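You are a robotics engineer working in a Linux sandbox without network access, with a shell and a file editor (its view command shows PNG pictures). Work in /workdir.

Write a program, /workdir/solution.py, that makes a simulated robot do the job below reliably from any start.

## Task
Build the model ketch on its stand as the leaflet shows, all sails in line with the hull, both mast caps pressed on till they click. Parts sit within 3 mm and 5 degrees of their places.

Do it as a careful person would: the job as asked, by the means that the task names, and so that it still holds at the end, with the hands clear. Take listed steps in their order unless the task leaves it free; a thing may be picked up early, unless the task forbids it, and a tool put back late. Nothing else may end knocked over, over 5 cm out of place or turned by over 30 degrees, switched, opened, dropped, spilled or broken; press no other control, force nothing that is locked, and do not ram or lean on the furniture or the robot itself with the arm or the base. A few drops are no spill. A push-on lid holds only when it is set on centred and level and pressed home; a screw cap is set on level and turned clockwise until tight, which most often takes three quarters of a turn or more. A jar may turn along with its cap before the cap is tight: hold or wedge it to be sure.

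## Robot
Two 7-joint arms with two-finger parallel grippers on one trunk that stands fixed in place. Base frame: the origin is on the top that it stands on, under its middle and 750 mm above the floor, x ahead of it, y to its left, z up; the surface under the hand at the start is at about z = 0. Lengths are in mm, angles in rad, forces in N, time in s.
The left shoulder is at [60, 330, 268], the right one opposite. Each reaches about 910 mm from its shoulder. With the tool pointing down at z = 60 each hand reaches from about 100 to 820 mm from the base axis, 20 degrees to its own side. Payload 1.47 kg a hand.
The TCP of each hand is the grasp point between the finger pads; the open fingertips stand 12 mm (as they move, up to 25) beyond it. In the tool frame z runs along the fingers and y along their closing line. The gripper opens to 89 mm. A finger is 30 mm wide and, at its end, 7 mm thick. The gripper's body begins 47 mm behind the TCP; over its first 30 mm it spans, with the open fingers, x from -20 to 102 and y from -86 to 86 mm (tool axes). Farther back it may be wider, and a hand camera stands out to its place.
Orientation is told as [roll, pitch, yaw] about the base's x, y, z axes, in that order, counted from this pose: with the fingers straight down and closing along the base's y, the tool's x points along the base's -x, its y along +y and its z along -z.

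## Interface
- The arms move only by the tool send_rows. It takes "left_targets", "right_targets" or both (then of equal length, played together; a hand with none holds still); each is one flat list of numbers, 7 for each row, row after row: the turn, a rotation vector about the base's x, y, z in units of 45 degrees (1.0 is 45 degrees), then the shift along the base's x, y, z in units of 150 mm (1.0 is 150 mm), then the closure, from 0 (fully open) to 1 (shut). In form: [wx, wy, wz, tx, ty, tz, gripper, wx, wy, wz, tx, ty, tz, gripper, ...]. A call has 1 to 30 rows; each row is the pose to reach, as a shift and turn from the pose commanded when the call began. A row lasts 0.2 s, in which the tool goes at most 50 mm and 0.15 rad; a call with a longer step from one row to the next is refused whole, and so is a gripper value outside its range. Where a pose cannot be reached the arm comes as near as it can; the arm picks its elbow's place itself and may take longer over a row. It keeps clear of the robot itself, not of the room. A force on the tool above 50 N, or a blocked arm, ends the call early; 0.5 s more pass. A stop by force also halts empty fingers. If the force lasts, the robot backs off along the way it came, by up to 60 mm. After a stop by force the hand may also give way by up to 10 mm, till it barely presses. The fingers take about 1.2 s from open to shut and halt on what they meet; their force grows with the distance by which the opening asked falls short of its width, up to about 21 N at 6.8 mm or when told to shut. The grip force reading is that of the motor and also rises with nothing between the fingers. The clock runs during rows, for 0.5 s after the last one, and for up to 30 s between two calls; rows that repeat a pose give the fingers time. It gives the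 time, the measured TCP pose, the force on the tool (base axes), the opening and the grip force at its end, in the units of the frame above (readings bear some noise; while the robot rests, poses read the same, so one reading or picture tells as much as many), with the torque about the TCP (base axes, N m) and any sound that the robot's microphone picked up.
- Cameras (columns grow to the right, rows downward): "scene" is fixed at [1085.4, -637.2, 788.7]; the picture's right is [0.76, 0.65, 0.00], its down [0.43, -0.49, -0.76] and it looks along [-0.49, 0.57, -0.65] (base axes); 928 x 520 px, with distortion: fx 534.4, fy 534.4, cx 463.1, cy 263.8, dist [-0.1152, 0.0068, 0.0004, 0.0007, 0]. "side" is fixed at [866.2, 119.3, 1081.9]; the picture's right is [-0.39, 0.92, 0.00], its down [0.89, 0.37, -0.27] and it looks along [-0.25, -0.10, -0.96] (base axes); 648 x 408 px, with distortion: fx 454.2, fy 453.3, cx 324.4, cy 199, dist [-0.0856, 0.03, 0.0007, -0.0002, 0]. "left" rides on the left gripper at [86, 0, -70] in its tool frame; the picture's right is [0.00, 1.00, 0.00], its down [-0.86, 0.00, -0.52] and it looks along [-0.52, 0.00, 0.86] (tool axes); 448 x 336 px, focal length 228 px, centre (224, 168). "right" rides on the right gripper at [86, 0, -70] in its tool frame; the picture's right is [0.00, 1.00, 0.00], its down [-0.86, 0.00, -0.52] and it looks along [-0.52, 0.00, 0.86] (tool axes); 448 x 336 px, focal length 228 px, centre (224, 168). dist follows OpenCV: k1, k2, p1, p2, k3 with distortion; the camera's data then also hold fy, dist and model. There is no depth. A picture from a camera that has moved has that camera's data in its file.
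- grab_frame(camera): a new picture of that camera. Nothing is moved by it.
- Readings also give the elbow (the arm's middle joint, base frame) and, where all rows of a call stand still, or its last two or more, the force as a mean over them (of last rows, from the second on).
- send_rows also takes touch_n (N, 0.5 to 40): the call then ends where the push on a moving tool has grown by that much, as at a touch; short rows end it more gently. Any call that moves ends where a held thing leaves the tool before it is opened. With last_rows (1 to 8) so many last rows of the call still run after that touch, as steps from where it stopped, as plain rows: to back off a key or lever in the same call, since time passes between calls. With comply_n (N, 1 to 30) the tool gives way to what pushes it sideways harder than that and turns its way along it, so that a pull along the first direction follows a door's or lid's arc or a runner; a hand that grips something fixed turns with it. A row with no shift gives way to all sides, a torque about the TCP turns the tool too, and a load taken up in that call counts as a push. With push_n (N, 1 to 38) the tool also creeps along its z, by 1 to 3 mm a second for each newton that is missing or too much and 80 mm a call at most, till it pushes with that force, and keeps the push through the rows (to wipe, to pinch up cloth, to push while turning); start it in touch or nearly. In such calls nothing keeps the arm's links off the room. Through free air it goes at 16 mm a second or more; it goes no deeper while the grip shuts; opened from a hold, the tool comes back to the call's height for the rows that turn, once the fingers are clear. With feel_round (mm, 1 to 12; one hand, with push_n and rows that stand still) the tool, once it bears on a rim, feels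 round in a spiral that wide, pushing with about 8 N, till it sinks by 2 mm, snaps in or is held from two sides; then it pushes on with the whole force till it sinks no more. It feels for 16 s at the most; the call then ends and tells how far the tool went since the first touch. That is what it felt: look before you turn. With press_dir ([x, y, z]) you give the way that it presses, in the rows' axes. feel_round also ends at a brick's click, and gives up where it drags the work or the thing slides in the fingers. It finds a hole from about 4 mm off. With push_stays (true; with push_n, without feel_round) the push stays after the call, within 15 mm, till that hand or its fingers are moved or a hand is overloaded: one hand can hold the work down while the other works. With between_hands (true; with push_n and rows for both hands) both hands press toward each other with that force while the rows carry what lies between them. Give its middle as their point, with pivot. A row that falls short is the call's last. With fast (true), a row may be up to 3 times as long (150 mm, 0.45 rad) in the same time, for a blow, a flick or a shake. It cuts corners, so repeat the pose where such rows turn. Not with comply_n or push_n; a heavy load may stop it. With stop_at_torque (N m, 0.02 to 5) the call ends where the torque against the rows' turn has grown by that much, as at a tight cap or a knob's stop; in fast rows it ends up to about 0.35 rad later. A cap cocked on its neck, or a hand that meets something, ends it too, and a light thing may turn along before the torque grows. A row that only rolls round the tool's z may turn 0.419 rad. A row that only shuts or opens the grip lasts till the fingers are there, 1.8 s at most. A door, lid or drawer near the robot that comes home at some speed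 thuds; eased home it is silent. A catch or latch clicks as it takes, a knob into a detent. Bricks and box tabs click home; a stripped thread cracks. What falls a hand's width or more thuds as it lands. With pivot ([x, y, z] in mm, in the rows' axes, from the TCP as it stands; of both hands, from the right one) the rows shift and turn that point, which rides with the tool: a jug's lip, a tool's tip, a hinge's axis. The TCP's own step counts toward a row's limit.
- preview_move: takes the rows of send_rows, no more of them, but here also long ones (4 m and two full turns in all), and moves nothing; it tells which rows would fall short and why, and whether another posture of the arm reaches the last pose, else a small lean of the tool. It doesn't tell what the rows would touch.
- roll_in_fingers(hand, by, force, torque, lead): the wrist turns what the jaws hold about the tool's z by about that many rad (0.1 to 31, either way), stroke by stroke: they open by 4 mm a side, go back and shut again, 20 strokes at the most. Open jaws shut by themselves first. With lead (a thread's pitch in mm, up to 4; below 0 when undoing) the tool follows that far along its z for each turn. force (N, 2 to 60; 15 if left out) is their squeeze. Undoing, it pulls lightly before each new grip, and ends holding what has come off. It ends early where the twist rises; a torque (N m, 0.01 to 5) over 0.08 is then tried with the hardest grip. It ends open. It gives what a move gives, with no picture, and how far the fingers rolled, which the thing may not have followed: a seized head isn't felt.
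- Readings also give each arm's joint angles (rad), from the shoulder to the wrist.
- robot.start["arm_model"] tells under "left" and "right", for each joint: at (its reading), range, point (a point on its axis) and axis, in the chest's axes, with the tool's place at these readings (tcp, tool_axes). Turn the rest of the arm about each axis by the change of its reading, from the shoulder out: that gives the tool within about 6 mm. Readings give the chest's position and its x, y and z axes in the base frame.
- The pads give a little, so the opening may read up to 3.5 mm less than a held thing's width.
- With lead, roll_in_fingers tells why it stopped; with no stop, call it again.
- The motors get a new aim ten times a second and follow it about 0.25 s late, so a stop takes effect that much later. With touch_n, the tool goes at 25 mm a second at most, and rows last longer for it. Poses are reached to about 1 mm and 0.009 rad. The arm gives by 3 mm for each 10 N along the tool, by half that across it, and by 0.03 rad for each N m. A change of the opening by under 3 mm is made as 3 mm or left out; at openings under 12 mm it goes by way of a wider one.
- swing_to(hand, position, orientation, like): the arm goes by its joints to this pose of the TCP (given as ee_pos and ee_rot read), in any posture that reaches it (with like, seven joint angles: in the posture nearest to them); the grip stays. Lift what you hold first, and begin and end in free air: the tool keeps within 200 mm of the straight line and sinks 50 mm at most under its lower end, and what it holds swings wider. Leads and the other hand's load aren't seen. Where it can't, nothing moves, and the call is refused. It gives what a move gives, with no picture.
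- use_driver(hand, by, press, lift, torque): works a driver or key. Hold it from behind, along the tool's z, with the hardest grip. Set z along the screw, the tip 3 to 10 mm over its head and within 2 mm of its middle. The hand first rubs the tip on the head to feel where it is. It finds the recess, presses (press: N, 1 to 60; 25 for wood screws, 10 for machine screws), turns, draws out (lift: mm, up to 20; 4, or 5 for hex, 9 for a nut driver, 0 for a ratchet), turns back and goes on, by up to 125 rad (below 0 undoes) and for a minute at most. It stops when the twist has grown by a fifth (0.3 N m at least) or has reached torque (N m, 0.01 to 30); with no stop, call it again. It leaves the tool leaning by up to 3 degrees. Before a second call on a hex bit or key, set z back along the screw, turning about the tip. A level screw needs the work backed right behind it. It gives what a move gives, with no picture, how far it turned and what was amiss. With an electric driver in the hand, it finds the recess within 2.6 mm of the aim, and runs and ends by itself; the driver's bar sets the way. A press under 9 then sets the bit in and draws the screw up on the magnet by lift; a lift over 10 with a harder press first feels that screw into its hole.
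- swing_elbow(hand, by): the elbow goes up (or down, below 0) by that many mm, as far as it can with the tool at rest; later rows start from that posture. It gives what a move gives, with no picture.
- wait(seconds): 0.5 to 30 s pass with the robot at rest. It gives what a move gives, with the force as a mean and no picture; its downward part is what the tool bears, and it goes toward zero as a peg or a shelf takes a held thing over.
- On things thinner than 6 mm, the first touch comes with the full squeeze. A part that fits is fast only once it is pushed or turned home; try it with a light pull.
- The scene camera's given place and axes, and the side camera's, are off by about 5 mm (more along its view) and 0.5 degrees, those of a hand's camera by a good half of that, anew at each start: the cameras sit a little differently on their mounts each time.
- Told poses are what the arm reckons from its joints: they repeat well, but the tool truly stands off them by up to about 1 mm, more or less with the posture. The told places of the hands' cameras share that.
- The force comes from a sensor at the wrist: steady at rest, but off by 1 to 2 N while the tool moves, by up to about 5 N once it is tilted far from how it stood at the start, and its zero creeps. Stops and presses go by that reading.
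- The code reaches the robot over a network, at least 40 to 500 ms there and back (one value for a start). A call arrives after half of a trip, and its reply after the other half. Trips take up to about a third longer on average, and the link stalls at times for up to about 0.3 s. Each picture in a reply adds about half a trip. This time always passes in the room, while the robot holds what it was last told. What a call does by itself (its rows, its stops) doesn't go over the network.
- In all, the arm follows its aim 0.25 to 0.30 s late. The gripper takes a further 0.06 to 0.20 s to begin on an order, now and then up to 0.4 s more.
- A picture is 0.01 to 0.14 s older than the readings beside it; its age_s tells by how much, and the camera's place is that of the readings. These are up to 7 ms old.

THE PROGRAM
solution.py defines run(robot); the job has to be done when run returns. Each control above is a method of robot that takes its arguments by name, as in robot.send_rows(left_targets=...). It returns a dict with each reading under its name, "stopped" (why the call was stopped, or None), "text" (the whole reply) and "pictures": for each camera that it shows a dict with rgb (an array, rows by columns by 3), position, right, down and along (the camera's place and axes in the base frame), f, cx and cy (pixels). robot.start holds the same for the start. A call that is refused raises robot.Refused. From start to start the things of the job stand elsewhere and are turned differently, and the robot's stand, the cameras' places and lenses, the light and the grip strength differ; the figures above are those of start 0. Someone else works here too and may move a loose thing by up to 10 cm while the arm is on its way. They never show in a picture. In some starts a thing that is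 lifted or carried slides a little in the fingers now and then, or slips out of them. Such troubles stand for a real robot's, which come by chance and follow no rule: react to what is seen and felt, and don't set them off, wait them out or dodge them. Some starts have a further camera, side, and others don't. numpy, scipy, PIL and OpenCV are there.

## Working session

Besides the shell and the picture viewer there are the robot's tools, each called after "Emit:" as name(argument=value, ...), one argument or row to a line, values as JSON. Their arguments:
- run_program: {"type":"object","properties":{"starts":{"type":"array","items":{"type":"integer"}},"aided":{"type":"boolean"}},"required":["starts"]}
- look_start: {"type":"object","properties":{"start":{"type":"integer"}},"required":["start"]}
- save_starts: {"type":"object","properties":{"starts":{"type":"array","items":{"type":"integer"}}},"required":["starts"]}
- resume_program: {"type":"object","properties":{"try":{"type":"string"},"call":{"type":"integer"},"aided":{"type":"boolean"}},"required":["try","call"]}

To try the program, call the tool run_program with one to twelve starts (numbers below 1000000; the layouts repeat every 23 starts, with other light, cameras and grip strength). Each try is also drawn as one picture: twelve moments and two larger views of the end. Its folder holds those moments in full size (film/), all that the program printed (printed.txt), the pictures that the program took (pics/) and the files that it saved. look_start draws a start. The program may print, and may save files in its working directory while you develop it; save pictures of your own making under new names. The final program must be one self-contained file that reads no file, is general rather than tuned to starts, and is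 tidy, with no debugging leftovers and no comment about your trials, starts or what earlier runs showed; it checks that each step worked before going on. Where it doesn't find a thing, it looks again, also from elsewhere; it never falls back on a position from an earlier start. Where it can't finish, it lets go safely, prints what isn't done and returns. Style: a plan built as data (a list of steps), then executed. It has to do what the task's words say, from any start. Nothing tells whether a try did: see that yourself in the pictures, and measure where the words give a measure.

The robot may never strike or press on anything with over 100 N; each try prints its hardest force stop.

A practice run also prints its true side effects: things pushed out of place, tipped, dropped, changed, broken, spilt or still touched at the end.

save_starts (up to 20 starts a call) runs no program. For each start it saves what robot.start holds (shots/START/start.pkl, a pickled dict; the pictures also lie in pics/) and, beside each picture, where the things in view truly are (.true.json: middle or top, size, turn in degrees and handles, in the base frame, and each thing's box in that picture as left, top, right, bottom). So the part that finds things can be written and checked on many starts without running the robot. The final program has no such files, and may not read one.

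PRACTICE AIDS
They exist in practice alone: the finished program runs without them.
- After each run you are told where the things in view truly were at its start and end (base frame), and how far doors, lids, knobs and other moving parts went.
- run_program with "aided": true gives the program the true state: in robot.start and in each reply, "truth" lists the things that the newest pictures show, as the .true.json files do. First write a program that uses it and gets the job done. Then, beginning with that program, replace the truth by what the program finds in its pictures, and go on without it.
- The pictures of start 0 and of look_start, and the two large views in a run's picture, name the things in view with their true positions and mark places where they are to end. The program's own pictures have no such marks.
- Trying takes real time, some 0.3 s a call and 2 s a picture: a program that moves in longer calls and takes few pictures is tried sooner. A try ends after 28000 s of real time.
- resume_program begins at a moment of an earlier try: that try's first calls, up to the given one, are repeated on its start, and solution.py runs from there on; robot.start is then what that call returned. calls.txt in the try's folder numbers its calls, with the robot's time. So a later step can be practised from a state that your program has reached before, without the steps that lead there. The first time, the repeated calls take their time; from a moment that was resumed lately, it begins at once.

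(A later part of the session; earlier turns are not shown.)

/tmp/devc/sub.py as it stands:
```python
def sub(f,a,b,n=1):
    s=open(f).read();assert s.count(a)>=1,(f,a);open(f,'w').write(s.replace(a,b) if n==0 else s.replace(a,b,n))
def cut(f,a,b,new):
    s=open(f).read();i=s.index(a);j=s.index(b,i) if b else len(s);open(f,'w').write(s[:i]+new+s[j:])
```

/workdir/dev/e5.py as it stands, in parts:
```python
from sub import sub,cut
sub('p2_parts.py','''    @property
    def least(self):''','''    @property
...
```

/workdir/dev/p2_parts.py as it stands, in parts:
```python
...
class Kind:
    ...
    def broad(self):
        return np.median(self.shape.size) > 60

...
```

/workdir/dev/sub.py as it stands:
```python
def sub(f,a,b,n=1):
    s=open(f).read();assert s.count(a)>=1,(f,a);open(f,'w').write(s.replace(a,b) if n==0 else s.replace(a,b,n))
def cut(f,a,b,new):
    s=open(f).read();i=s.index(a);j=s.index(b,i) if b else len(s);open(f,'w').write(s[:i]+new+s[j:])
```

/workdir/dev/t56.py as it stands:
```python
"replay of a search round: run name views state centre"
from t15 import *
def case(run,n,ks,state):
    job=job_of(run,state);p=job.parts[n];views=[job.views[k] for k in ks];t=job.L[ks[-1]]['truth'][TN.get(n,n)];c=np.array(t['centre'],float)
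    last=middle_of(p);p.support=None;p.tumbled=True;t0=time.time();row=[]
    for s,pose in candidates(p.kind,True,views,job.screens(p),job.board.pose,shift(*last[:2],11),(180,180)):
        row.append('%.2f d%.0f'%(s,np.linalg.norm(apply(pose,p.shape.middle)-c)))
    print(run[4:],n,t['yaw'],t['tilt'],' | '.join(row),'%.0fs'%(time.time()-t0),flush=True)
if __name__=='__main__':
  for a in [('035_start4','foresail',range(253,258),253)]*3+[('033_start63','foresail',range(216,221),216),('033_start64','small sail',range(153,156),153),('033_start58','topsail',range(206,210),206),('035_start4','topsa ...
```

```bash
cd /workdir/dev; cat p8_job.py
```

```text
# ---------------------------------------------------------------- the plan

@dataclass
class Step:
    """What is to be done with a part; for a fit, also what it goes onto and where on that."""
    action: str
    part: str
    parent: str = None
    seat: tuple = None


PLAN = [
    Step("fit", "red hull", "stand", (0, 0, 29.5)),
    Step("fit", "blue hull", "red hull", (0, 0, 46.8)),
    Step("fit", "rudder", "blue hull", (-143, 0, -2)),
    Step("fit", "bowsprit", "blue hull", (120, 0, 4.2)),
    Step("fit", "cask", "blue hull", (-29, 0, 0)),
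    Step("fit", "hatch", "blue hull", (76, 0, 0)),
    Step("fit", "dinghy", "blue hull", (13, 0, 0)),
    Step("fit", "cabin", "blue hull", (-62, 0, 0)),
    Step("fit", "lifebuoy", "cabin", (0, 0, 19.4)),
    Step("fit", "short mast", "blue hull", (-95, 0, 0)),
    Step("fit", "long mast", "blue hull", (50, 0, 0)),
    Step("fit", "small sail", "short mast", (0, 0, 24)),
    Step("fit", "large sail", "long mast", (0, 0, 24)),
    Step("fit", "topsail", "long mast", (0, 0, 118)),
    Step("fit", "foresail", "blue hull", (103, 0, 0)),
    Step("fit", "mizzen cap", "short mast", (0, 0, 108)),
    Step("press", "mizzen cap"),
    Step("fit", "main cap", "long mast", (0, 0, 184)),
    Step("press", "main cap"),
    *[Step("check", name) for name in ("rudder", "bowsprit", "cask", "hatch", "dinghy", "cabin", "lifebuoy", "foresail")],
    Step("trim", "small sail"),
    Step("trim", "topsail"),
    Step("trim", "large sail"),
]
TRIES = 7


# ---------------------------------------------------------------- the workplace: what is where, moving and looking

HOME_HEIGHT = 340.0
SURVEY = ((-330, 40), (-350, -150), (-120, -170), (-100, 20), (130, 20), (130, -170), (370, -150), (350, 40))
SEEN = 0.25  # the likeness from which a part counts as seen


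@dataclass(eq=False)
class Part(Body):
    kind: Kind = None
    parent: Body = None
    seat: np.ndarray = None
    support: str = "ground"  # or "holder" or "seat"; None while it is held, or it is not known where it fell
    perch: float = 0.0  # how far above the board the top is that it lies on, if that is the stand's or a hull's
    tumbled: bool = False  # whether it may lie any way up
    handy: bool = False  # whether it lies so that one move will take it to its seat
    built: bool = False
    clicks: int = 0  # how many had been heard when it was last taken
    misses: list = field(default_factory=list)  # tool poses with which it could not be taken


def swivelled(pose, degrees):
    return [pose @ turn(EZ, a) for a in degrees]


def middle_of(body):
    return apply(body.pose, body.shape.middle)


class Workplace:
    def __init__(self, robot):
        self.robot = robot
        self.arms = [Arm(robot, side) for side in ("left", "right")]
        self.greys = {arm.side: np.array([4.8, 0.05, 0.12]) for arm in self.arms}
        self.stand, self.board, self.holders, self.leaflet = (
            Body(None, shape, name) for shape, name in
            ((STAND, "stand"), (BOARD, "board"), (HOLDERS, "holders"), (LEAFLET, "leaflet")))
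        self.parts = {}
        for step in PLAN:
            if step.action == "fit":
                kind = KINDS[step.part]
                self.parts[step.part] = Part(None, kind.shape, step.part, kind=kind, seat=shift(*step.seat),
                                             parent=self.parts.get(step.parent, self.stand))

    def other(self, arm):
        return self.arms[arm is self.arms[0]]

    def clicks(self):
        return sum(arm.clicks for arm in self.arms)

    def bodies(self, *but):
        """All that stands in a known place."""
        known = [self.stand, self.holders, self.leaflet, *[part for part in self.parts.values() if part.support]]
        return [body for body in known if body.pose is not None and body not in but]

    def screens(self, part, *but):
        """What may hide a part. For a broad one that has fallen, also the long straight rims that could pass for its edges."""
        rims = [Body(self.board.pose, BOARD_RIM), Body(self.leaflet.pose, LEAFLET_RIM)]
        return self.bodies(part, *but) + rims * (part.tumbled and part.kind.broad)

    def room(self, arm, bodies=None):
        """What an arm has to keep clear of, once the other one is at home."""
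        return Room(self.board.pose, [*(self.bodies() if bodies is None else bodies), Body(self.home(self.other(arm)), PALM)])

    def goal(self, part):
        """Where a part belongs. On a mast it follows the mast's lean, but stays in line with the hull."""
        parent = part.parent
        if parent is not self.stand and not parent.built:
            return self.goal(parent) @ part.seat
        pose = parent.pose
        if parent is not self.stand and parent.kind.symmetry == ROUND:
            keel = parent.parent.pose
            pose = shift(*pose[:3, 3] - keel[:3, 3]) @ about(keel[:3, 3], align(keel[:3, 2], pose[:3, 2])) @ keel
        return pose @ part.seat

    def level(self, body):
        """The height at which the stand, or a part on it, belongs."""
        return BOARD_HEIGHT if body is self.stand else self.level(body.parent) + body.seat[2, 3]

    def riders(self, body):
        built = [part for part in self.parts.values() if part.built and part.parent is body]
        return built + [rider for part in built for rider in self.riders(part)]

    def hulls(self, *but):
        """The hulls that are on the stand, the lower one first."""
        return [part for part in self.parts.values() if part.shape in (RED_HULL, BLUE_HULL) and part.support == "seat" and part not in but]

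    @staticmethod
    def home(arm):
        side = np.sign(arm.shoulder[1])
        return shift(390, (340 if arm.held else 420) * side, HOME_HEIGHT) @ turn(EZ, 90 * side) @ TOOL_DOWN

    def away(self, arm):
        return gap(arm.pose, self.home(arm))[0] > 20

    def move(self, arm, goal, opening=None):
        """Brings a hand to a pose, once the other one is at home."""
        other = self.other(arm)
        if self.away(other):
            self.travel(other, self.home(other))
        self.travel(arm, goal, opening)

    def travel(self, arm, goal, opening=None):
        """Brings a hand to a pose by a free way. The fingers take their new opening where nothing is between or beside them."""
        other = self.other(arm)
        load = [Body(other.pose @ other.held.pose, other.held.shape)] if other.held else []
        room = Room(self.board.pose, self.bodies() + hand_bodies(other.pose, other.opening) + load)
        if opening is not None and abs(opening - arm.opening) > 2:
            widths = np.linspace(arm.opening, opening, 8)
            roomy = (pose for pose in (arm.pose, goal) if min(room.hand_clearance(pose, width) for width in widths) > 3)
            self.travel(arm, next(roomy, self.home(arm)))
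            arm.grip(opening)
        if max(gap(arm.pose, goal)) < 0.5:
            return
        for poses in route(arm, goal, room):
            stopped = arm.travel(poses[1:-1:2] + poses[-1:])
            if stopped:
                raise Setback(f"stopped on the way: {stopped}")
        if gap(arm.pose, goal)[0] > 3 and (arm.follow([goal]) or gap(arm.pose, goal)[0] > 3):
            raise NoWay("the arm falls short")

    def look(self, arm):
        view = arm.look()
        view.balance(self.board.pose, self.bodies(), self.greys[arm.side])
        self.greys[arm.side] = view.grey
        return view

    def look_at(self, body, distance, earlier=(), arms=None, opening=80):
        """Takes a picture of a body from a free place with a clear view, away from the earlier views."""
        target, blockers, found = middle_of(body), self.bodies(body), []
        sample = apply(body.pose, body.shape.skin[0][::max(1, len(body.shape.skin[0]) // 40)])
        for arm in arms or self.arms:
            poses, costs = viewpoints(arm, target, distance, [view.pose[:3, 3] for view in earlier])
            costs += self.away(self.other(arm)) + np.linalg.norm(target - arm.shoulder) / 100
            room, best = self.room(arm), np.inf
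            for k in np.argsort(costs):
                if costs[k] >= best:
                    break
                if (all(room.hand_clearance(poses[k], width) >= 12 for width in (FULL_OPENING, 20))
                        and room.arm_clearance(arm.shoulder, poses[k:k + 1]) > 10):
                    cost = costs[k] + 8 * obscured((poses[k] @ arm.mount.pose)[:3, 3], sample, blockers).mean()
                    found.append((cost, arm, poses[k]))
                    best = min(best, cost + 1)
        for _, arm, pose in sorted(found, key=first)[:6]:
            with suppress(NoWay):
                self.move(arm, pose, opening)
                return self.look(arm)
        raise Setback(f"no view of the {body.name}")

    def inspect(self, body, count=2, views=(), arms=None):
        """Close views of a body: the given ones and new ones, up to a count."""
        views = list(views)
        while len(views) < count:
            views.append(self.look_at(body, 135 + 0.8 * body.shape.radius, views, arms))
        return views

    def survey(self, centre, reach, distance, views=()):
        """Views that together show the table round a centre: the given ones, and new ones for what they lack."""
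        views, spots = list(views), apply(centre, grid((*reach, 0), 30))
        spots = spots[~obscured(centre[:3, 3] + 5000 * EZ, spots, self.bodies())]
        for k in itertools.count():
            if not len(spots):
                return views
            if k == len(views):
                crowd = (np.linalg.norm(spots[:, None] - spots, axis=2) < 0.45 * distance).sum(1)
                spot = spots[crowd.argmax()]
                spots = spots[np.linalg.norm(spots - spot, axis=1) > 50]
                views.append(self.look_at(Body(shift(*spot), CAP, "table"), distance))
            spots = spots[~views[k].shows(spots, 1.6 * distance, self.bodies())]

    # ---- getting ready

    def get_ready(self):
        """Finds the tray and the leaflet, calibrates the hands' cameras and finds the loose parts."""
        for arm in self.arms:
            arm.follow([shift(z=max(0, HOME_HEIGHT - arm.pose[2, 3])) @ arm.pose])
            arm.travel(leg(arm.shoulder, arm.pose, self.home(arm), arm.wind)[0][::-2][::-1])
        picture = self.robot.grab_frame(camera="scene")["pictures"]["scene"]
        overview = View(picture, Body(camera_pose(picture)))
        self.set_board(find_tray(overview))
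        self.stand.pose = self.board.pose
        self.leaflet.pose = find_leaflet([overview], self.board.pose)
        views = [self.look_at(Body(self.board.pose @ shift(*spot), CAP, "tray"), 330, opening=opening)
                 for spot, opening in zip(SURVEY, itertools.cycle((30, 55, FULL_OPENING, 70)))]
        for arm in self.arms:
            self.fit_fingers(arm, [arm.first_view, *views])
        tray = Body(self.board.pose, TRAY)
        track(tray, views, (), (5, 5, 1, 0.1, 0.1, 1), (25, 25, 0), [(0, 0, a) for a in (-1, 0, 1)])
        self.set_board(tray.pose)
        self.stand.pose = self.board.pose
        self.find_stand(views)
        views += self.calibrate(views)
        fit([(view, self.board) for view in views], {self.board: (2, 2, 0.3, 0, 0, 0.3)}, self.bodies(), (3, 2, 2))
        self.set_board(self.board.pose)
        note(f"board from stand {(inv(self.stand.pose) @ self.board.pose)[:2, 3].round(1)} {heading(inv(self.stand.pose) @ self.board.pose):.2f}")
        fit([(overview, self.board), (overview, self.stand)], {overview.mount: (8, 8, 8, 0.7, 0.7, 0.7)}, (), (10, 8, 6, 4, 3, 2))
        self.leaflet.pose = find_leaflet([overview], self.board.pose)
        self.find_parts(views)

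    def set_board(self, pose):
        """Takes the board to lie flat on the table at a pose, with the parts that come in holders in them."""
        self.board.pose = self.holders.pose = flat(pose, BOARD_HEIGHT)
        for part in self.parts.values():
            if part.kind.holder is not None:
                part.pose, part.support = self.board.pose @ part.kind.holder, "holder"

    @staticmethod
    def fit_fingers(arm, views):
        """Corrects the camera's place on the hand by where it sees the fingers."""
        terms = [(view, finger) for view in views if view.side == arm.side for finger in fingers_of(view)]
        for reach, step, blur in ((8, 1.0, 1.5), (1.6, 0.4, 0)):
            shifts = grid([reach] * 3, step)
            arm.mount.pose = shift(*-shifts[agreement(terms, (), shifts, blur).argmax()]) @ arm.mount.pose
        fit(terms, {arm.mount: (2, 2, 2, 0.3, 0.3, 0.3)}, reaches=(3, 2, 2))

    def calibrate(self, earlier):
        """Fits each camera's mount from views all round the stand, and brings both arms to agree on where that is."""
        stands, taken = [], []
        for arm in self.arms:
            taken += self.inspect(self.stand, 4, arms=[arm])
            views = [view for view in [arm.first_view, *earlier, *taken] if view.side == arm.side]
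            stand = Body(self.stand.pose, STAND)
            terms = [(view, body) for view in views for body in [stand, *fingers_of(view)]]
            fit(terms, {stand: (2, 2, 1, 0.1, 0.1, 0.5), arm.mount: (1, 1, 1, 0.35, 0.35, 0.35)}, self.bodies(self.stand), (5, 4, 3, 2, 2))
            stands.append(stand.pose)
        self.stand.pose = flat(between(*stands, 0.5), BOARD_HEIGHT)
        for arm, stand in zip(self.arms, stands):
            arm.offset = (self.stand.pose - stand)[:3, 3]
            arm.pose = arm.aim = shift(*arm.offset) @ arm.pose
            note(f"offset {arm.offset.round(1)}")
        return taken

    # ---- finding parts

    def find_parts(self, views):
        """Finds the loose parts: the hulls first, then the small ones, each where it is likeliest."""
        centre, reach = self.board.pose @ shift(0, -80), (480, 170)
        views = self.survey(centre, reach, 330, views)
        for large in (True, False):
            missing = [part for part in self.parts.values() if part.pose is None and part.kind.large == large]
            offers = [(score, kind, pose) for kind in dict.fromkeys(part.kind for part in missing)
                      for score, pose in candidates(kind, False, views, self.bodies(), self.board.pose, centre, np.add(reach, 50))]
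            for score, kind, pose in sorted(offers, key=first, reverse=True):
                part = next((part for part in missing if part.kind is kind and part.pose is None), None)
                clear = all(other.shape.distance(apply(inv(other.pose) @ pose, kind.shape.skin[0])) > -3 for other in self.bodies())
                if part and clear and score > SEEN:
                    part.pose = pose
                    note(f"found {part.name} {score:.2f}", part)
        for part in self.parts.values():
            if part.pose is None:
                self.search(part)

    def locate(self, part):
        """Looks closely at a part and fits it; searches for it if it is not plainly where it was."""
        score = -np.inf if part.pose is None or part.support is None else self.examine(part)
        if score < (part.kind.sure if part.support == "ground" else max(SEEN, part.kind.least)):
            self.search(part, score)

    def search(self, part, score=-np.inf):
        """Looks for a part: in its holder or its seat if it was last near these, round that place, and then everywhere.

        score: its likeness where it is believed to be. The longer the search, the less of a likeness will do,
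        but a part that the fingers have missed twice is looked for everywhere unless it is plainly seen.
        """
        tray, kind = self.board.pose, part.kind
        found = [(score if part.support == "ground" else -np.inf, replace(part))]
        rounds = [(tray @ shift(0, -40), (540, 210), distance, [], share) for distance, share in ((330, 0.7), (220, 0.6))]
        part.tumbled, part.support, part.handy = part.tumbled or part.support != "ground", None, False
        if part.pose is not None:
            last = middle_of(part)
            for support, pose in (("seat", self.goal(part)), ("holder", None if kind.holder is None else tray @ kind.holder)):
                guess = replace(part, pose=pose, support=support)
                if pose is not None and np.linalg.norm((middle_of(guess) - last)[:2]) < 40 and self.examine(guess) > 0.83 * kind.sure:
                    part.pose, part.support = guess.pose, support
                    return
            pile = [self.stand, *self.hulls()]
            tops = [(under[-1].pose @ shift(z=under[-1].shape.solids[0].corners[:, 2].max() + 1), (140, 30), 200, under, 0.9)
                    for under in (pile, pile[:1])[:len(pile)]]
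            by_stand = np.abs(apply(inv(self.stand.pose), last)[:2] / (220, 100)).max() < 1
            wider = [*tops, rounds[0]] if by_stand else [rounds[0], *tops]
            rounds = [(shift(*last[:2], BOARD_HEIGHT), (150, 150), 300, [], 0.8), *wider, rounds[1]]
        for centre, reach, distance, under, share in rounds:
            views, perch = self.survey(centre, reach, distance), centre[2, 3] - 1 - BOARD_HEIGHT if under else 0.0
            offers = candidates(kind, part.tumbled, views, self.screens(part, *under), shift(z=perch) @ tray, centre, np.add(reach, 30))
            note(f"  search {part.name} {len(views)} views perch {perch:.0f} {[round(float(score), 2) for score, _ in offers]}")
            for score, pose in offers[:3]:
                if score > (0.2 if under else 0.1) and max(found, key=first)[0] < kind.sure:
                    guess = replace(part, pose=pose, support="ground", perch=perch)
                    found.append((self.examine(guess), guess))
            score, guess = max(found, key=first)
            if score > kind.sure * (share if len(part.misses) < 2 or share < 0.7 else 1):
                part.pose, part.support, part.perch = guess.pose, "ground", guess.perch
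                return
            part.tumbled = True
        raise Setback(f"the {part.name} is nowhere to be seen")

    def examine(self, part, views=()):
        """Fits a part in close views, near where it is believed to be. Gives its likeness."""
        views = self.inspect(part, 2, views)
        if part.support == "holder" and part.kind.swivels:
            seek(part, views, self.bodies(part), swivelled(part.pose, range(0, 360, 3)), (5, 5, 0), RESTING)
        elif part.support == "holder":
            track(part, views, self.bodies(part), RESTING, (6, 6, 0), [(0, 0, a) for a in range(-32, 33, 4)])
        elif part.support == "seat":
            self.fit_seat(part, views)
            self.fit_seated(part, views)
        else:
            believed, floor = part.pose, shift(z=part.perch) @ self.board.pose
            while lead_of_best(part, believed, views, self.screens(part), floor) < 0.05 and len(views) < 5:
                views = self.inspect(part, len(views) + 1, views)
        score = likeness(part, views, self.screens(part))
        note(f"  examined {part.name} {part.support} {len(views)} views {score:.2f} ({agreement([(v, part) for v in views], self.bodies(part))[0]:.2f})", part)
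        return score

    def displace(self, body, pose):
        """Gives a body a new pose; all that is built on it goes along."""
        for rider in self.riders(body):
            rider.pose = pose @ inv(body.pose) @ rider.pose
        body.pose = pose

    def fit_seat(self, part, views):
        """Fits what a part goes onto, a mast with the sleeves on it. Tells whether the newest view shows that it has moved."""
        parent, before = part.parent, part.parent.pose
        sails = [sail for sail in {*self.parts.values(), part} if sail.parent is parent and sail.support == "seat" and sail.kind.swivels]
        sleeves = [Solid((sail.shape.solids[0].corners + sail.seat[:3, 3]).reshape(2, -1, 3)) for sail in sails]
        sheets = [Body(sail.pose, Shape(*sail.shape.solids[1:])) for sail in sails]
        twin = Body(before, Shape(*parent.shape.solids, *sleeves) if sails else parent.shape, pivot=parent.pivot)
        blockers = self.bodies(parent, *sails) + sheets + [arm.held for arm in self.arms if arm.held]
        if sum(view.support(twin, STILL, blockers, 0)[1] for view in views) < 60:
            return False
        if parent.pivot:
            spread, reach = (0.7, 0.7, 0.7, 1, 1, 0), (0, 0, 0)
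            turns = [(a, b, 0) for a in range(-2, 3) for b in range(-2, 3)]
        else:
            spread, reach, turns = (1, 1, 0.3, 0.4, 0.1, 0.3), (8, 8, 0), [(0, 0, a) for a in range(-3, 4)]
            twin.pose = flat(before, self.level(parent))
        score, pose = track(twin, views, blockers, spread, reach, turns), twin.pose
        newest = agreement([(views[-1], twin)], blockers)[0]
        alone = track(twin, views[-1:], blockers, spread, reach, turns) if len(views) > 1 else 0
        moved = alone > max(0.35, newest + 0.15) and np.linalg.norm(apply(twin.pose, part.seat[:3, 3]) - apply(pose, part.seat[:3, 3])) > 2
        if moved or score > (0.2 if parent.pivot else 0.3):
            self.displace(parent, twin.pose if moved else pose)
        elif not parent.pivot:
            raise Setback(f"the {parent.name} is not where it was")
        note(f"    seat {score:.2f} {newest:.2f} {alone:.2f} {'MOVED' * int(moved)} moved {(apply(parent.pose, part.seat[:3, 3]) - apply(before, part.seat[:3, 3])).round(1)} {np.degrees(rotvec(parent.pose @ inv(before))).round(1)}")
        return moved

    def find_stand(self, views=()):
        """Looks whether the stand has been pushed, by the uppermost hull on it. All that is built has then gone along."""
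        top = [self.stand, *self.hulls()][-1]
        views = self.inspect(top, 2, views, [arm for arm in self.arms if not arm.held])
        twin = Body(flat(top.pose, self.level(top)), top.shape)
        turns = [(0, 0, a) for a in np.arange(-30, 31, 1.5)]
        score = track(twin, views, self.bodies(top), (2, 2, 0.3, 0, 0, 0.5), (110, 110, 0), turns)
        note(f"  review {top.name} {score:.2f} {np.round(gap(twin.pose, top.pose), 1)}")
        if score > 0.3:
            self.displace(self.stand, flat(twin.pose, BOARD_HEIGHT))
            self.displace(top, twin.pose)
        elif top is not self.stand and not top.built:
            top.support = None
            self.find_stand()

    def fit_seated(self, part, views):
        """Fits a part that was let go in its seat, from where it belongs and from where it was let go."""
        goal = self.goal(part)
        like = min(goal @ likes_of(part.kind), key=lambda pose: gap(pose, part.pose)[1])
        turns = [(0, 0, a) for a in range(-30, 31, 2)] if part.kind.swivels else [(0, 0, 0), *np.r_[np.eye(3), -np.eye(3)] * 3]
        found = []
        for part.pose, doubt in ((like, 0), (part.pose, 0.02)):
            found.append((track(part, views, self.bodies(part), (1, 1, 1, 1.5, 1.5, 2), (4, 4, 4), turns) - doubt, part.pose))
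        part.pose = max(found, key=first)[1]
```

```bash
cd /workdir/dev; python - <<'E'
from sub import sub
sub('p2_parts.py',"return np.median(self.shape.size) > 60","return bool(np.median(self.shape.size) > 60)")
E
timeout 550 python t56.py
```

```text
start4 foresail -177.0 90 0.43 d220 | 0.34 d176 | 0.28 d234 | 0.28 d168 | 0.14 d61 | 0.10 d59 | 0.10 d59 | 0.07 d47 22s
start4 foresail -177.0 90 0.43 d220 | 0.34 d176 | 0.28 d234 | 0.28 d168 | 0.10 d64 | 0.10 d59 | 0.02 d14 | -0.06 d18 22s
start4 foresail -177.0 90 0.43 d220 | 0.34 d176 | 0.28 d234 | 0.28 d168 | 0.16 d60 | 0.14 d61 | 0.11 d61 | 0.06 d13 21s
start63 foresail 91.0 14 0.57 d0 | 0.57 d0 | 0.44 d20 | 0.21 d145 | 0.19 d51 | 0.16 d156 | 0.16 d120 | 0.11 d119 20s
start64 small sail 115.0 56 0.64 d1 | 0.64 d1 | 0.64 d1 | 0.64 d1 | 0.26 d25 | -0.13 d109 | -0.14 d195 | -0.18 d172 12s
start58 topsail -56.0 90 0.54 d10 | 0.23 d35 | 0.19 d28 | 0.19 d169 | 0.16 d55 | 0.13 d228 | 0.13 d189 | 0.11 d205 14s
start4 topsail 61.0 76 0.68 d1 | 0.61 d1 | 0.60 d1 | 0.49 d10 | 0.47 d10 | 0.26 d20 | 0.08 d148 | 0.06 d130 13s
```

```bash
cd /workdir/dev; sed -n 1,270p p9_do.py
```

```text
# ---------------------------------------------------------------- the job

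PROBES = np.array([(r * np.cos(a), r * np.sin(a)) for r, n in ((1.5, 4), (2.8, 8)) for a in np.arange(n) * 2 * np.pi / n])


class Job(Workplace):

    # ---- choosing how to move a part

    def foreseen(self, part):
        """What will stand round a part when its turn has come."""
        earlier = [p for p in itertools.takewhile(lambda p: p is not part, self.parts.values()) if not p.built]
        return self.bodies(part, *earlier) + [Body(self.goal(p), p.shape) for p in earlier]

    def stations(self, part, bodies, pose, travel, spares):
        return [Station(arm, self.room(arm, bodies), part, pose, travel, spares) for arm in self.arms]

    @staticmethod
    def way_out(part):
        """The shift that takes a part clear of its support."""
        if part.support == "seat":
            return drawing(part.kind, part.pose, part.kind.entry + 3)
        return EZ * (20 + part.kind.draw * (part.support == "holder"))

    def arrivals(self, part):
        goal = self.goal(part)
        stations = self.stations(part, self.foreseen(part), goal, drawing(part.kind, goal, part.kind.entry + 3), LEAVING)
        for station in stations:
            station.costs[(skews_of(part.kind) > 0) | makeshifts_of(part.kind)] = np.inf
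        return stations

    def ends(self, part):
        return self.stations(part, self.foreseen(part), part.pose, self.way_out(part), TAKING), self.arrivals(part)

    def direct(self, part):
        return plan_transfer(*self.ends(part), HARD)

    def relay(self, part):
        return plan_relay(*self.ends(part))

    def stopover(self, part, limit):
        """A free place on the board from which a part is easier to fit: the whole cost, the transfer to it and its pose."""
        now, later = self.bodies(part), self.foreseen(part)
        takes, arrivals = self.stations(part, now, part.pose, self.way_out(part), TAKING), self.arrivals(part)
        bounds = [plan_transfer(ends, ends, limit) for ends in (takes, arrivals)]
        if None in bounds:
            return None
        found, enough = [], sum(bound.cost for bound in bounds) + 10
        for rest in sorted(rests_of(part.kind, part.tumbled), key=lambda rest: rest[2]):
            for pose in free_places(part, rest, self.board.pose, now + later, [arm.shoulder for arm in self.arms]):
                for release in [pose, toppling(part, pose)] if part.tumbled and not part.kind.large else [pose]:
                    there = plan_transfer(takes, self.stations(part, now, release, 20 * EZ, LEAVING), limit)
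                    if there:
                        onward = plan_transfer(self.stations(part, later, pose, 20 * EZ, TAKING), arrivals, limit)
                        if onward or limit == HARD:
                            found.append((there.cost + (onward.cost if onward else 2 * HARD), there, release))
                            enough += 0.5 if onward else 10
                        break
                if found and min(found, key=first)[0] < enough:
                    break
            if found:
                note(f"  stopovers {[round(float(f[0])) for f in found]} enough {enough:.0f}")
                return min(found, key=first)
        return None

    def make_handy(self, part):
        """Moves a part to a better place if it would be hard to take to its seat from where it lies."""
        for _ in range(4):
            direct = part.support and not part.tumbled and self.direct(part)
            if not direct or direct.cost > EASY:
                self.locate(part)
                direct = self.direct(part)
            note(f"  handy? {part.name} {direct and round(float(direct.cost))}")
            stopover = None if direct and direct.cost <= EASY else self.stopover(part, direct.cost - 4 if direct else HARD)
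            if not stopover or stopover[0] > 2 * HARD:
                part.handy = bool(direct or self.relay(part))
                if part.handy or not stopover and not self.shove(part):
                    return
            if stopover:
                _, transfer, pose = stopover
                self.take(part, transfer)
                self.lay(transfer.arm, pose @ transfer.last, 20 * EZ, "ground")

    # ---- handling

    def grasp(self, part, transfer, blockers):
        """Lines a hand that hovers before a part up by eye, and shuts it on the part. Gives the part's pose in the hand."""
        arm, pinch, believed = transfer.arm, transfer.pinch, part.pose
        spread = (1, 1, 0.2, 0.4, 0.4, 0.7) if part.support else (1.5, 1.5, 1.5, 1, 1, 1)
        hover, reach = self.look(arm), 25 if part.kind.large and part.support == "ground" else 3
        track(part, [hover], blockers, spread, (reach, reach, 0))
        score = likeness(part, [hover], blockers)
        note(f"    hover {score:.2f}", part)
        if score < part.kind.sure * (0.6 if part.kind.large else 0.35) or gap(believed, part.pose)[0] > 6:
            raise Setback(f"the {part.name} is not where it was")
        tool = part.pose @ transfer.grasp
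        arm.follow([tool @ shift(z=-finger_tip(pinch.width) - 20)])
        if arm.follow([tool], touch_n=5) and gap(arm.pose, tool)[0] > 2:
            raise Setback(f"the fingers met something beside the {part.name}")
        if self.room(arm).bounds(apply(tool, hand_corners(pinch.width))) < 1.5:
            arm.follow([shift(z=-3) @ tool], step=0.7, touch_n=1.5)
        fit([(hover, part), (self.look(arm), part)], {part: spread}, blockers, (3, 2, 2))
        arm.grip(0)
        note(f"    gripped {arm.opening} force {arm.force}")
        if abs(arm.opening - pinch.width) > 2.5 + 0.05 * pinch.width or arm.opening < 1:
            arm.grip(transfer.opening)
            raise Setback(f"the grip missed the {part.name}")
        held = inv(arm.pose) @ part.pose
        point, across = apply(held, pinch.point), held[:3, :3] @ pinch.across
        return shift(y=-point[1]) @ about(point, align(across, EY * np.sign(across[1]))) @ held

    def hold(self, arm, part, pose, source):
        """Notes that a hand holds a part at a pose, and how that looks."""
        part.pose, part.carrier, part.support, part.handy, part.built = pose, arm.side, None, False, False
        arm.held, arm.source, part.misses, part.clicks = part, source, [], self.clicks()
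        arm.hold = pose, self.look(arm)

    def take(self, part, transfer):
        arm, part.pose = transfer.arm, part.pose @ transfer.first
        tool = part.pose @ transfer.grasp
        note(f"  take {part.name} {arm.side} cost {transfer.cost:.1f} tilt {angle(tool[:3, 2], -EZ):.0f} grasp {transfer.grasp[:3, 3].round(1)} z {transfer.grasp[:3, 2].round(2)} x {transfer.grasp[:3, 0].round(2)} open {transfer.opening}")
        part.misses.append(tool)
        self.move(arm, tool @ shift(z=-BACK_OFF), transfer.opening)
        held, way_out = self.grasp(part, transfer, self.bodies(part)), self.way_out(part)
        propped = part.support == "ground" and gap(levelled(part.kind, part.pose), part.pose)[1] > 8
        self.hold(arm, part, held, not propped and (part.pose, way_out, part.support))
        arm.follow([shift(*way_out) @ arm.aim], step=12)
        self.check_hold(arm)

    def hand_over(self, transfer, meeting):
        """Holds a part out at a pose, and takes it over with the other hand."""
        taker, giver = transfer.arm, self.other(transfer.arm)
        part, holder = giver.held, giver.held.kind.holder
        note(f"  hand over {part.name} to {taker.side} at {meeting[:3, 3].round()} cost {transfer.cost:.1f} grasp {transfer.grasp[:3, 3].round(1)} z {transfer.grasp[:3, 2].round(2)}")
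        self.move(giver, meeting @ inv(part.pose))
        self.check_hold(giver)
        offered = replace(part, pose=giver.pose @ part.pose, carrier=None)
        self.travel(taker, offered.pose @ transfer.grasp @ shift(z=-BACK_OFF), transfer.opening)
        held = self.grasp(offered, transfer, self.bodies() + hand_bodies(giver.pose, giver.opening))
        giver.held = None
        self.hold(taker, part, held, holder is not None and (self.board.pose @ holder, EZ * (20 + part.kind.draw), "holder"))
        giver.grip(max(14, giver.opening + 9))
        giver.back_off()
        self.check_hold(taker)

    def check_hold(self, arm, insist=True):
        """Looks whether the part has slid in the fingers, and fits it there. insist: a large one has to be made out."""
        view, blockers, part = self.look(arm), self.bodies(), arm.held
        part.pose, earlier = arm.hold
        before = anchor = part.pose

        def scores():
            return np.array([agreement([(v, part)], blockers)[0] for v in (view, earlier)])

        if part.kind.swivels:
            seek(part, [view], blockers, swivelled(before, range(-8, 9)), (0, 0, 0), HELD, 2)
        else:
            fit([(view, part)], {part: HELD}, blockers, (3, 2, 2))
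        near, unmoved = part.pose, scores()
        sideways = part.kind.large  # of a small part, one view does not tell how far off it is
        poses = [about(14 * EZ if sideways else middle_of(part), turn(EY, a)) @ near for a in (-16, -8, -4, 0, 4, 8, 16)]
        seek(part, [view], blockers, poses, (8 * sideways, 0, 8), (0.3 + 2 * sideways, 0.3, 2, 0.8, 3, 0.8), 2)
        gain = scores() - unmoved
        slid = gain[0] > 0.1 and gain[0] - gain[1] > 0.22 and unmoved[0] + gain[0] > 0.3
        if slid:
            arm.hold = part.pose, view
        else:
            part.pose = near
        score, near = scores()[0], part.pose
        if part.kind.large and score < 0.7 * part.kind.in_hand:
            poses = [turn(EX, a) @ turn(EY, b) @ before for a in range(-24, 25, 4) for b in range(-32, 33, 4)]
            wide = seek(part, [view], blockers, poses, (10, 5, 12), (3, 2, 3, 4, 4, 3), 8, 2)
            note(f"    wide {score:.2f} {wide:.2f}")
            arm.hold = (part.pose, view) if wide > max(score + 0.1, 0.3) else (near, earlier)
            part.pose = arm.hold[0]
            if insist and wide < 0.9 * part.kind.in_hand:
                raise Setback(f"the {part.name} cannot be made out in the hand")
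        d = part.pose @ inv(anchor)
        note(f"    held {unmoved.round(2)} gain {gain.round(2)} {'SLID' * int(slid)} opening {arm.opening} moved {(middle_of(part) - apply(anchor, part.shape.middle)).round(1)} {np.degrees(rotvec(d)).round(1)} force {arm.force}")
        return view

    def beside(self, arm, pose):
        """A free pose to one side of a given one, or else above it, from which the camera sees past what the hand holds."""
        room = self.room(arm)
        wide = 20 + arm.held.shape.size[1] * 0.7
        for rise, aside in itertools.product((10, 0, 30, 60), (wide, -wide)):
            other = shift(z=rise) @ pose @ shift(y=aside)
            if (min(room.hand_clearance(other, arm.opening), room.clearance(other @ arm.held.pose, arm.held.shape)) > 8
                    and Posture(arm.shoulder, other).possible() and room.arm_clearance(arm.shoulder, other[None]) > 5):
                return other
        return shift(z=30) @ pose

    @staticmethod
    def feed(arm, tool, way, entry):
        """Feeds what the hand holds to a pose along a way. It gives way to the sides, and feels round where it is stopped.

        entry: how far before that pose the part meets its seat. Tells whether it went in.
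        """
        arm.settle()
        free, aside, left = arm.force, np.zeros(3), (tool - arm.aim)[:3, 3] @ way
        probes, stops = iter(PROBES @ align(EZ, way)[:3, :2].T), []
        against = touched = 0
        for _ in range(80):
            step = 2.0 if left > entry - 5 or left < 5 or touched or against > 0.8 else min(16, left - 3)
            touched = arm.follow([shift(*aside - way * (left - step)) @ tool], **({"touch_n": 3} if step > 3 else {}))
            against = (free - arm.force) @ way
            across = arm.force - free + against * way
            sideways = np.linalg.norm(across)
            left = (tool - arm.pose)[:3, 3] @ way
            if sideways > 0.5 or against > 0.5 or left < 0:
                note(f"      left {left:.1f} against {against:.1f} across {across.round(1)} aside {aside.round(1)} {arm.reply['stopped'] and 'stop'}")
            if left < -2.5:
                return True
            if against <= arm.held.kind.firm:
                aside += unit(across) * np.clip(0.5 * sideways - 0.15, 0, 0.7)
                continue
            stops.append(left)
            inside = left < max(entry, *stops) - 2.5
            if left < 1.5 or not entry or inside and (sideways < 0.8 or len(stops) > 5):
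                return True
            if len(stops) > 12 or np.linalg.norm(aside) > 5:
                return inside
            steered = sideways > 0.3 + 0.12 * against
            aside = aside + (0.4 if inside else 0.9) * unit(across) if steered else next(probes)
            left += 1 if steered else 2 + 0.3 * against
            lifted = shift(*-way * (left - (tool - arm.aim)[:3, 3] @ way)) @ arm.aim
            arm.follow([lifted, lifted, shift(*aside - way * left) @ tool])
        return False

    @staticmethod
    def release(arm, way, support):
        arm.follow([shift(*-way * 0.3) @ arm.aim])
        arm.let_loose().support = support
        arm.grip(max(14, arm.opening + 9))
        arm.back_off()

    def lay(self, arm, pose, travel, support):
        """Sets the held part down at a pose, from which the given shift would take it out again."""
        way, entry, part = -unit(travel), round(max(0, np.linalg.norm(travel) - 20)), arm.held
        above = shift(*travel + 25 * EZ * (part.kind.large and not entry))
        self.move(arm, above @ pose @ inv(part.pose))
        self.check_hold(arm, insist=False)
        tool = pose @ inv(part.pose)
        arm.follow([above @ tool])
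        arm.follow([shift(*-way * (entry + 12)) @ tool], touch_n=3)
        if not self.feed(arm, tool, way, entry):
            arm.follow([above @ tool], step=8)
            raise Setback(f"the {part.name} cannot be put back")
        part.perch = 0.0 if apply(pose, part.shape.corners)[:, 2].min() < BOARD_HEIGHT + 5 else part.perch
        self.release(arm, way, support)

    def put_back(self, arm):
        """Sets the held part down where it came from or, if that has failed, on a free place just as it hangs."""
        part, room, places = arm.held, self.room(arm), [arm.source] if arm.source else []
        arm.source, downward = None, part.pose[2, :3]
        free = free_places(part, downward, self.board.pose, self.bodies(), [arm.shoulder])
        for pose, travel, support in itertools.chain(places, ((pose, 20 * EZ, None) for pose in free)):
            tools = stack(lambda s: shift(*travel * s) @ pose @ inv(part.pose), (0, 0.5, 1))
            if np.isfinite(Posture(arm.shoulder, tools).strain).all() and min(room.hand_clearance(tool, arm.opening) for tool in tools) > -5:
                return self.lay(arm, pose, travel, support)
        raise Setback(f"there is no place for the {part.name}")

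    def put(self, arm, like, views):
        """Brings the held part to its seat, lines it up by eye and feeds it in. views: earlier ones of the seat."""
        part, kind = arm.held, arm.held.kind

        def tool(back, berth=(0, 0, 0)):
            return self.goal(part) @ shift(*np.subtract(berth, np.multiply(kind.way, back))) @ like @ inv(part.pose)
```

```bash
cd /workdir/dev; sed -n 271,520p p9_do.py; cat xp.py xdrop.py b.sh
```

```text
        def hover(rise):
            return shift(z=rise) @ tool(kind.entry + 3, kind.berth)

        def look():
            views.append(self.check_hold(arm))
            if self.fit_seat(part, views):
                del views[:-1]

        def shortfall():
            return (tool(kind.snap) - arm.pose)[:3, 3] @ way

        for _ in range(2):
            high = next((rise for rise in (24, 17) if kind.large and Posture(arm.shoulder, hover(rise)).possible()), 10)
            self.move(arm, self.beside(arm, hover(high)))
            look()
            free = arm.force
            self.move(arm, hover(high))
            look()
            arm.follow([hover(high)])
            arm.follow([hover(1)], touch_n=4)
            look()
            if np.linalg.norm(arm.force - free) > 3:
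                arm.follow([hover(25)], step=8)
                raise Setback(f"the {part.name} meets something on the way")
            if self.room(arm).hand_clearance(tool(kind.snap), arm.opening + 6) < -1.5:
                raise Setback(f"the {part.name} has slid too far in the fingers")
            way = -drawing(kind, self.goal(part), 1)
            arm.follow([hover(0)])
            fed, caught = self.feed(arm, tool(kind.snap), way, kind.entry - kind.snap), max(2.5, kind.entry - kind.snap - (16 if kind.large else 5))
            if shortfall() > caught:
                look()
            note(f"    fed {fed} short {shortfall():.1f} rel {(inv(self.goal(part)) @ arm.pose @ part.pose)[:3, 3].round(1)}")
            if shortfall() <= caught:
                return self.release(arm, way, "seat")
            arm.follow([shift(*way * (shortfall() + kind.snap - kind.entry - 3)) @ arm.aim], step=8)
            views.clear()
        raise Setback(f"the {part.name} does not go in")

    def seated(self, part, proud=0.0):
        """Whether a part is in its place, or short of it by no more than `proud`. A sail's trim is left out."""
        kind, goal = part.kind, self.goal(part)
        off = apply(inv(goal), part.pose[:3, 3])
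        off += np.multiply(kind.way, np.clip(-off @ kind.way, 0, proud))
        if part.parent.pivot:
            off[:2] /= 1 + part.seat[2, 3] / 80  # a mast has some play, and shows too little to tell how it leans
        degrees = angle(part.pose[:3, 2], goal[:3, 2]) if kind.swivels else mismatch(kind, part.pose, goal)
        note(f"    error {part.name} {off.round(1)} {degrees:.1f} {np.degrees(rotvec(inv(goal) @ part.pose)).round(1)}")
        return np.linalg.norm(off) < 2.4 and degrees < kind.play

    def clear(self):
        """Gets the hands clear after a setback. What they hold goes back to where it came from."""
        for arm in self.arms:
            if self.away(arm) and not arm.held:
                arm.back_off()
        if self.stand.pose is not None:
            with suppress(Setback):
                self.find_stand()
        for arm in self.arms:
            if arm.held:
                self.put_back(arm)

    # ---- the plan's actions

    def fit(self, part):
        """Takes a part from where it is to its seat, and makes sure that it sits there."""
        for other in self.parts.values():
            if not other.built and not other.handy and other.pose is not None and other.support != "seat":
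                self.make_handy(other)
        views = []
        if part.kind.snap:
            views = self.inspect(Body(self.goal(part), part.shape, "masthead"))
            self.fit_seat(part, views)
        self.locate(part)
        if part.support != "seat" or not self.seated(part, part.kind.snap):
            transfer = self.direct(part)
            transfers, meetings = ([transfer], []) if transfer else self.relay(part) or ([], [])
            if not transfers:
                part.handy = False
                raise Setback(f"no grasp serves for the {part.name}")
            self.take(part, transfers[0])
            for transfer, meeting in zip(transfers[1:], meetings):
                self.hand_over(transfer, meeting)
            self.put(transfer.arm, transfer.last, views)
            if self.examine(part, [self.look(transfer.arm)]) < part.kind.least or not self.seated(part, part.kind.snap):
                raise Setback(f"the {part.name} does not sit right")
        part.built, part.pivot = True, part.kind.pivot

    def check(self, part):
        """Makes sure that a part still sits in its place, and fits it again if not."""
        if not part.built or self.examine(part) < part.kind.least or not self.seated(part):
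            part.built = False
            self.fit(part)

    def reach_in(self, poses, costs, opening, bodies, sweep=None, pushed=None):
        """Brings a hand to hover before the cheapest of the poses that it can come to along its fingers.

        sweep: a shift for which it needs room from there on, if it is to push one of the bodies.
        """
        found = []
        for arm in self.arms:
            room, later = self.room(arm, bodies), self.room(arm, [body for body in bodies if body is not pushed])
            totals = costs + np.maximum(*(Posture(arm.shoulder, poses @ shift(z=-back)).strain for back in (0, 30)))
            for k in np.argsort(totals)[:np.isfinite(totals).sum()]:
                path = stack(lambda back: poses[k] @ shift(z=-back), (0, 10, 30))
                onward = stack(lambda s: shift(*sweep * s) @ poses[k], np.linspace(1, 0.2, 5)) if pushed else [poses[k] @ shift(z=3)]
                both = np.r_[path, onward]
                if (all(room.hand_clearance(pose, opening) > 3 for pose in path) and all(later.hand_clearance(pose, opening) > 3 for pose in onward)
                        and room.arm_clearance(arm.shoulder, both) > 5 and Posture(arm.shoulder, both).possible().all()):
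                    found.append((totals[k] + self.away(self.other(arm)), arm, poses[k]))
                    break
        if not found:
            raise NoWay("no room for the hand")
        _, arm, pose = min(found, key=first)
        note(f"    reach in {arm.side} {_:.1f} tilt {angle(pose[:3, 2], -EZ):.0f}")
        self.move(arm, pose @ shift(z=-30), opening)
        return arm, pose

    def shove(self, part):
        """Pushes a part that cannot be taken where it lies toward more room, with the shut fingertips. Tells whether it could."""
        others = self.bodies(part)

        def serves(move):
            pose = shift(*move) @ part.pose
            pose = lowered(part.shape, pose, ground(self.board.pose, apply(pose, part.shape.centroid)))
            takes = self.stations(part, others, pose, 20 * EZ, TAKING)
            return plan_transfer(takes, takes, HARD)

        moves = slides(part, self.board.pose, others, [arm.shoulder for arm in self.arms])
        for move in itertools.chain(filter(serves, moves), moves):
            poses, costs = pushes(part, unit(move))
            sweep = move + 10 * unit(move)
            try:
                arm, pose = self.reach_in(shift(z=2.5) @ poses, costs, 0, self.bodies(), sweep, part)
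            except NoWay:
                continue
            note(f"  shove {part.name} by {move.round()}", part)
            part.misses.append(pose)
            arm.follow([pose], touch_n=3)
            if self.room(arm).bounds(apply(pose, hand_corners(0))) < 5:
                arm.follow([shift(z=-6) @ pose], step=0.7, touch_n=1.5)
                arm.follow([shift(z=0.8) @ arm.pose])
            else:
                arm.follow([shift(z=-2.5) @ pose])
            start = arm.aim
            arm.follow([shift(*sweep) @ start], touch_n=6)
            part.pose, part.support = shift(*(arm.pose - start)[:3, 3] - 5 * unit(move)) @ part.pose, None
            arm.follow([shift(*EZ - 4 * unit(move)) @ arm.aim])
            arm.back_off()
            return True
        return False

    def press(self, cap):
        """Presses a cap home with the shut fingertips. The push is aimed between the stand's posts, so that the boat does not tip."""
        if not cap.built:
            self.fit(cap)
        if self.clicks() > cap.clicks:
            return
        dome = apply(cap.pose, DOME)
        foot = apply(self.stand.pose, (np.clip(apply(inv(self.stand.pose), dome)[0], -48, 48), 0, 30))
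        way = unit(foot - dome)
        turns = np.array([turn(EZ, yaw) @ turn(EY, pitch) @ TOOL_DOWN for yaw in range(0, 360, 15) for pitch in range(-30, 31, 5)])
        poses = shift(*dome) @ turns @ shift(z=-DOME_RADIUS - finger_tip(0))
        arm, pose = self.reach_in(poses, (np.degrees(np.arccos((turns[:, :3, 2] @ way).clip(-1, 1))) / 10) ** 2, 0,
                                  self.bodies(cap, cap.parent))
        arm.follow([pose @ shift(z=-5)])
        arm.settle()
        free = arm.force
        arm.follow([pose @ shift(z=3)], step=1, touch_n=1.5)
        for _ in range(40):
            push = free - arm.force
            note(f"      press {(arm.pose - pose)[:3, 3].round(1)} push {push.round(1)} {arm.reply.get('heard')}")
            if self.clicks() > cap.clicks or push @ way > 30 or gap(arm.pose, pose)[0] > 14:
                break
            arm.follow([shift(*way - np.clip(0.1 * (push - way * (push @ way)), -0.7, 0.7)) @ arm.aim])
        for _ in range(8):
            if np.linalg.norm(arm.force - free) > 1:
                arm.follow([shift(*-way * 2 + (pose - arm.pose)[:3, 3] * 0.25) @ arm.aim])
                note(f"      ease {(arm.pose - pose)[:3, 3].round(1)} push {(free - arm.force).round(1)}")
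        arm.back_off()
        if self.clicks() == cap.clicks:
            cap.built = self.examine(cap) > cap.kind.least and self.seated(cap, cap.kind.snap)
            raise Setback(f"the {cap.name} did not click home")

    def trim(self, sail):
        """Turns a sail into line with the hull, by shutting the fingers loosely round it from above."""
        others, beyond = [part for part in self.parts.values() if part.kind.swivels and part.parent is sail.parent], 0
        for trims in range(5):
            self.examine(sail)
            self.seated(sail)
            error = heading(inv(self.goal(sail)) @ sail.pose)
            if abs(np.radians(error)) * sail.shape.size[0] < 2.6 + 0.5 * trims:
                return
            beyond = np.clip(beyond - error * (trims > 0), -3, 3)  # the sail stops short of the fingers' middle
            line = self.goal(sail) @ turn(EZ, beyond)
            swing = max(abs(np.sin(np.radians(heading(inv(line) @ other.pose)))) for other in others)
            opening = min(FULL_OPENING, 18 + 2 * swing * (20 - sail.kind.sheet[0]))
            leans = list(itertools.product((0, 180), range(-45, 46, 15)))
            poses = np.array([line @ shift(*sail.kind.sheet) @ turn(EZ, flip) @ turn(EY, lean) @ TOOL_DOWN @ shift(z=10 - finger_tip(6))
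                              for flip, lean in leans])
            arm, pose = self.reach_in(poses, (np.array(leans)[:, 1] / 20) ** 2, opening, self.bodies())
            if not arm.follow([pose], touch_n=3):
                arm.grip(6)
                note(f"    trimmed {arm.opening} {arm.force}")
                for other in others:
                    other.pose = self.goal(other)
                arm.grip(20)
            arm.back_off()
        raise Setback(f"the {sail.name} does not stay in line")

    def carry_out(self, action, *parts):
        """Does one step, with more tries after setbacks. Gives the last setback if it could not be done."""
        trouble = None
        for _ in range(TRIES):
            try:
                if trouble:
                    self.clear()
                return getattr(self, action)(*parts)
            except (Setback, ValueError, self.robot.Refused) as setback:
                trouble = setback
                note(f"SETBACK {setback}" + ("" if isinstance(setback, Setback) else traceback.format_exc()))
        return trouble

    def withdraw(self):
        """Sets down what is still held and takes the hands away."""
        with suppress(Setback):
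            self.clear()
        for arm in self.arms:
            with suppress(Setback):
                if arm.held:
                    arm.follow([shift(z=-arm.pose[2, 3]) @ arm.aim], step=5, touch_n=3)
                    self.release(arm, -EZ, None)
                self.travel(arm, self.home(arm))


def run(robot):
    job = Job(robot)
    left, trouble = list(PLAN), job.carry_out("get_ready")
    while left and not trouble:
        note(f"== {left[0].action} {left[0].part}")
        trouble = job.carry_out(left[0].action, job.parts[left[0].part])
        if not trouble:
            left.pop(0)
    job.withdraw()
    if trouble:
        print(f"Stopped: {trouble}. Not done: " + ", ".join(f"{step.action} {step.part}" for step in left))
    else:
        print("The ketch is built.")
# forced drops
DROPS={};dice=np.random.default_rng();TRIES=4;LOUD=False;LOST=9
_tr=Arm.travel
def travel(self,poses):
    p=self.held
    if not(p and DROPS.get(p.name,-1)>=0): return _tr(self,poses)
    last=self.pose
    for n,q in enumerate(poses):
        DROPS[p.name]-=gap(last,q)[0];last=q
        if DROPS[p.name]<0:
            if n: _tr(self,poses[:n])
            self.held=None;self.closure=closure_for(self.opening+12);self.send([self.aim,self.aim,self.aim,self.aim,between(self.aim,q,min(1,20/max(1,gap(self.aim,q)[0]),5/max(1,gap(self.aim,q)[1])))]);self.held=p
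            note('DROP %s from %s'%(p.name,self.pose[:3,3].round()));self.grip(0);return
    return _tr(self,poses)
Arm.travel=travel
def play(job,steps,drops):
    for s in steps:
        note('== %s %s'%(s.action,s.part))
        if s.part in drops and s.action=='fit': DROPS[s.part]=dice.uniform(*drops[s.part])
        t=job.carry_out(s.action,job.parts[s.part]);DROPS.clear()
        if t:
            print('FAILED %s: %s'%(s.part,t));note('FAILED %s'%s.part)
            if 'hull' in s.part or 'mast' in s.part: break
            with suppress(Setback): job.clear()
            if any(a.held for a in job.arms): break
            job.parts[s.part].handy=True
def _run(robot):
    job=Job(robot);job.carry_out('get_ready')
    todo=('red hull','blue hull','rudder','bowsprit','cask','hatch','dinghy','cabin','lifebuoy')
    for n,p in job.parts.items(): p.handy=n not in todo
    drops={n:(0,200) for n in todo[2:]+(dice.choice(todo[:2]),)}
    play(job,[s for s in PLAN if s.part in todo and s.action=='fit'],drops)
    job.withdraw()
# forced drops
DROPS={};dice=np.random.default_rng();TRIES=4;LOUD=False;LOST=9
_tr=Arm.travel
def travel(self,poses):
    p=self.held
    if not(p and DROPS.get(p.name,-1)>=0): return _tr(self,poses)
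    last=self.pose
    for n,q in enumerate(poses):
        DROPS[p.name]-=gap(last,q)[0];last=q
        if DROPS[p.name]<0:
            if n: _tr(self,poses[:n])
            self.held=None;self.closure=closure_for(self.opening+12);self.send([self.aim,self.aim,self.aim,self.aim,between(self.aim,q,min(1,20/max(1,gap(self.aim,q)[0]),5/max(1,gap(self.aim,q)[1])))]);self.held=p
            note('DROP %s from %s'%(p.name,self.pose[:3,3].round()));self.grip(0);return
    return _tr(self,poses)
Arm.travel=travel
def play(job,steps,drops):
    for s in steps:
        note('== %s %s'%(s.action,s.part))
        if s.part in drops and s.action=='fit': DROPS[s.part]=dice.uniform(*drops[s.part])
        t=job.carry_out(s.action,job.parts[s.part]);DROPS.clear()
        if t:
            print('FAILED %s: %s'%(s.part,t));note('FAILED %s'%s.part)
            if 'hull' in s.part or 'mast' in s.part: break
            with suppress(Setback): job.clear()
            if any(a.held for a in job.arms): break
            job.parts[s.part].handy=True
#!/bin/bash
cd /workdir/dev; ./mk.sh p[1-9]_*.py d1.py x.py
```

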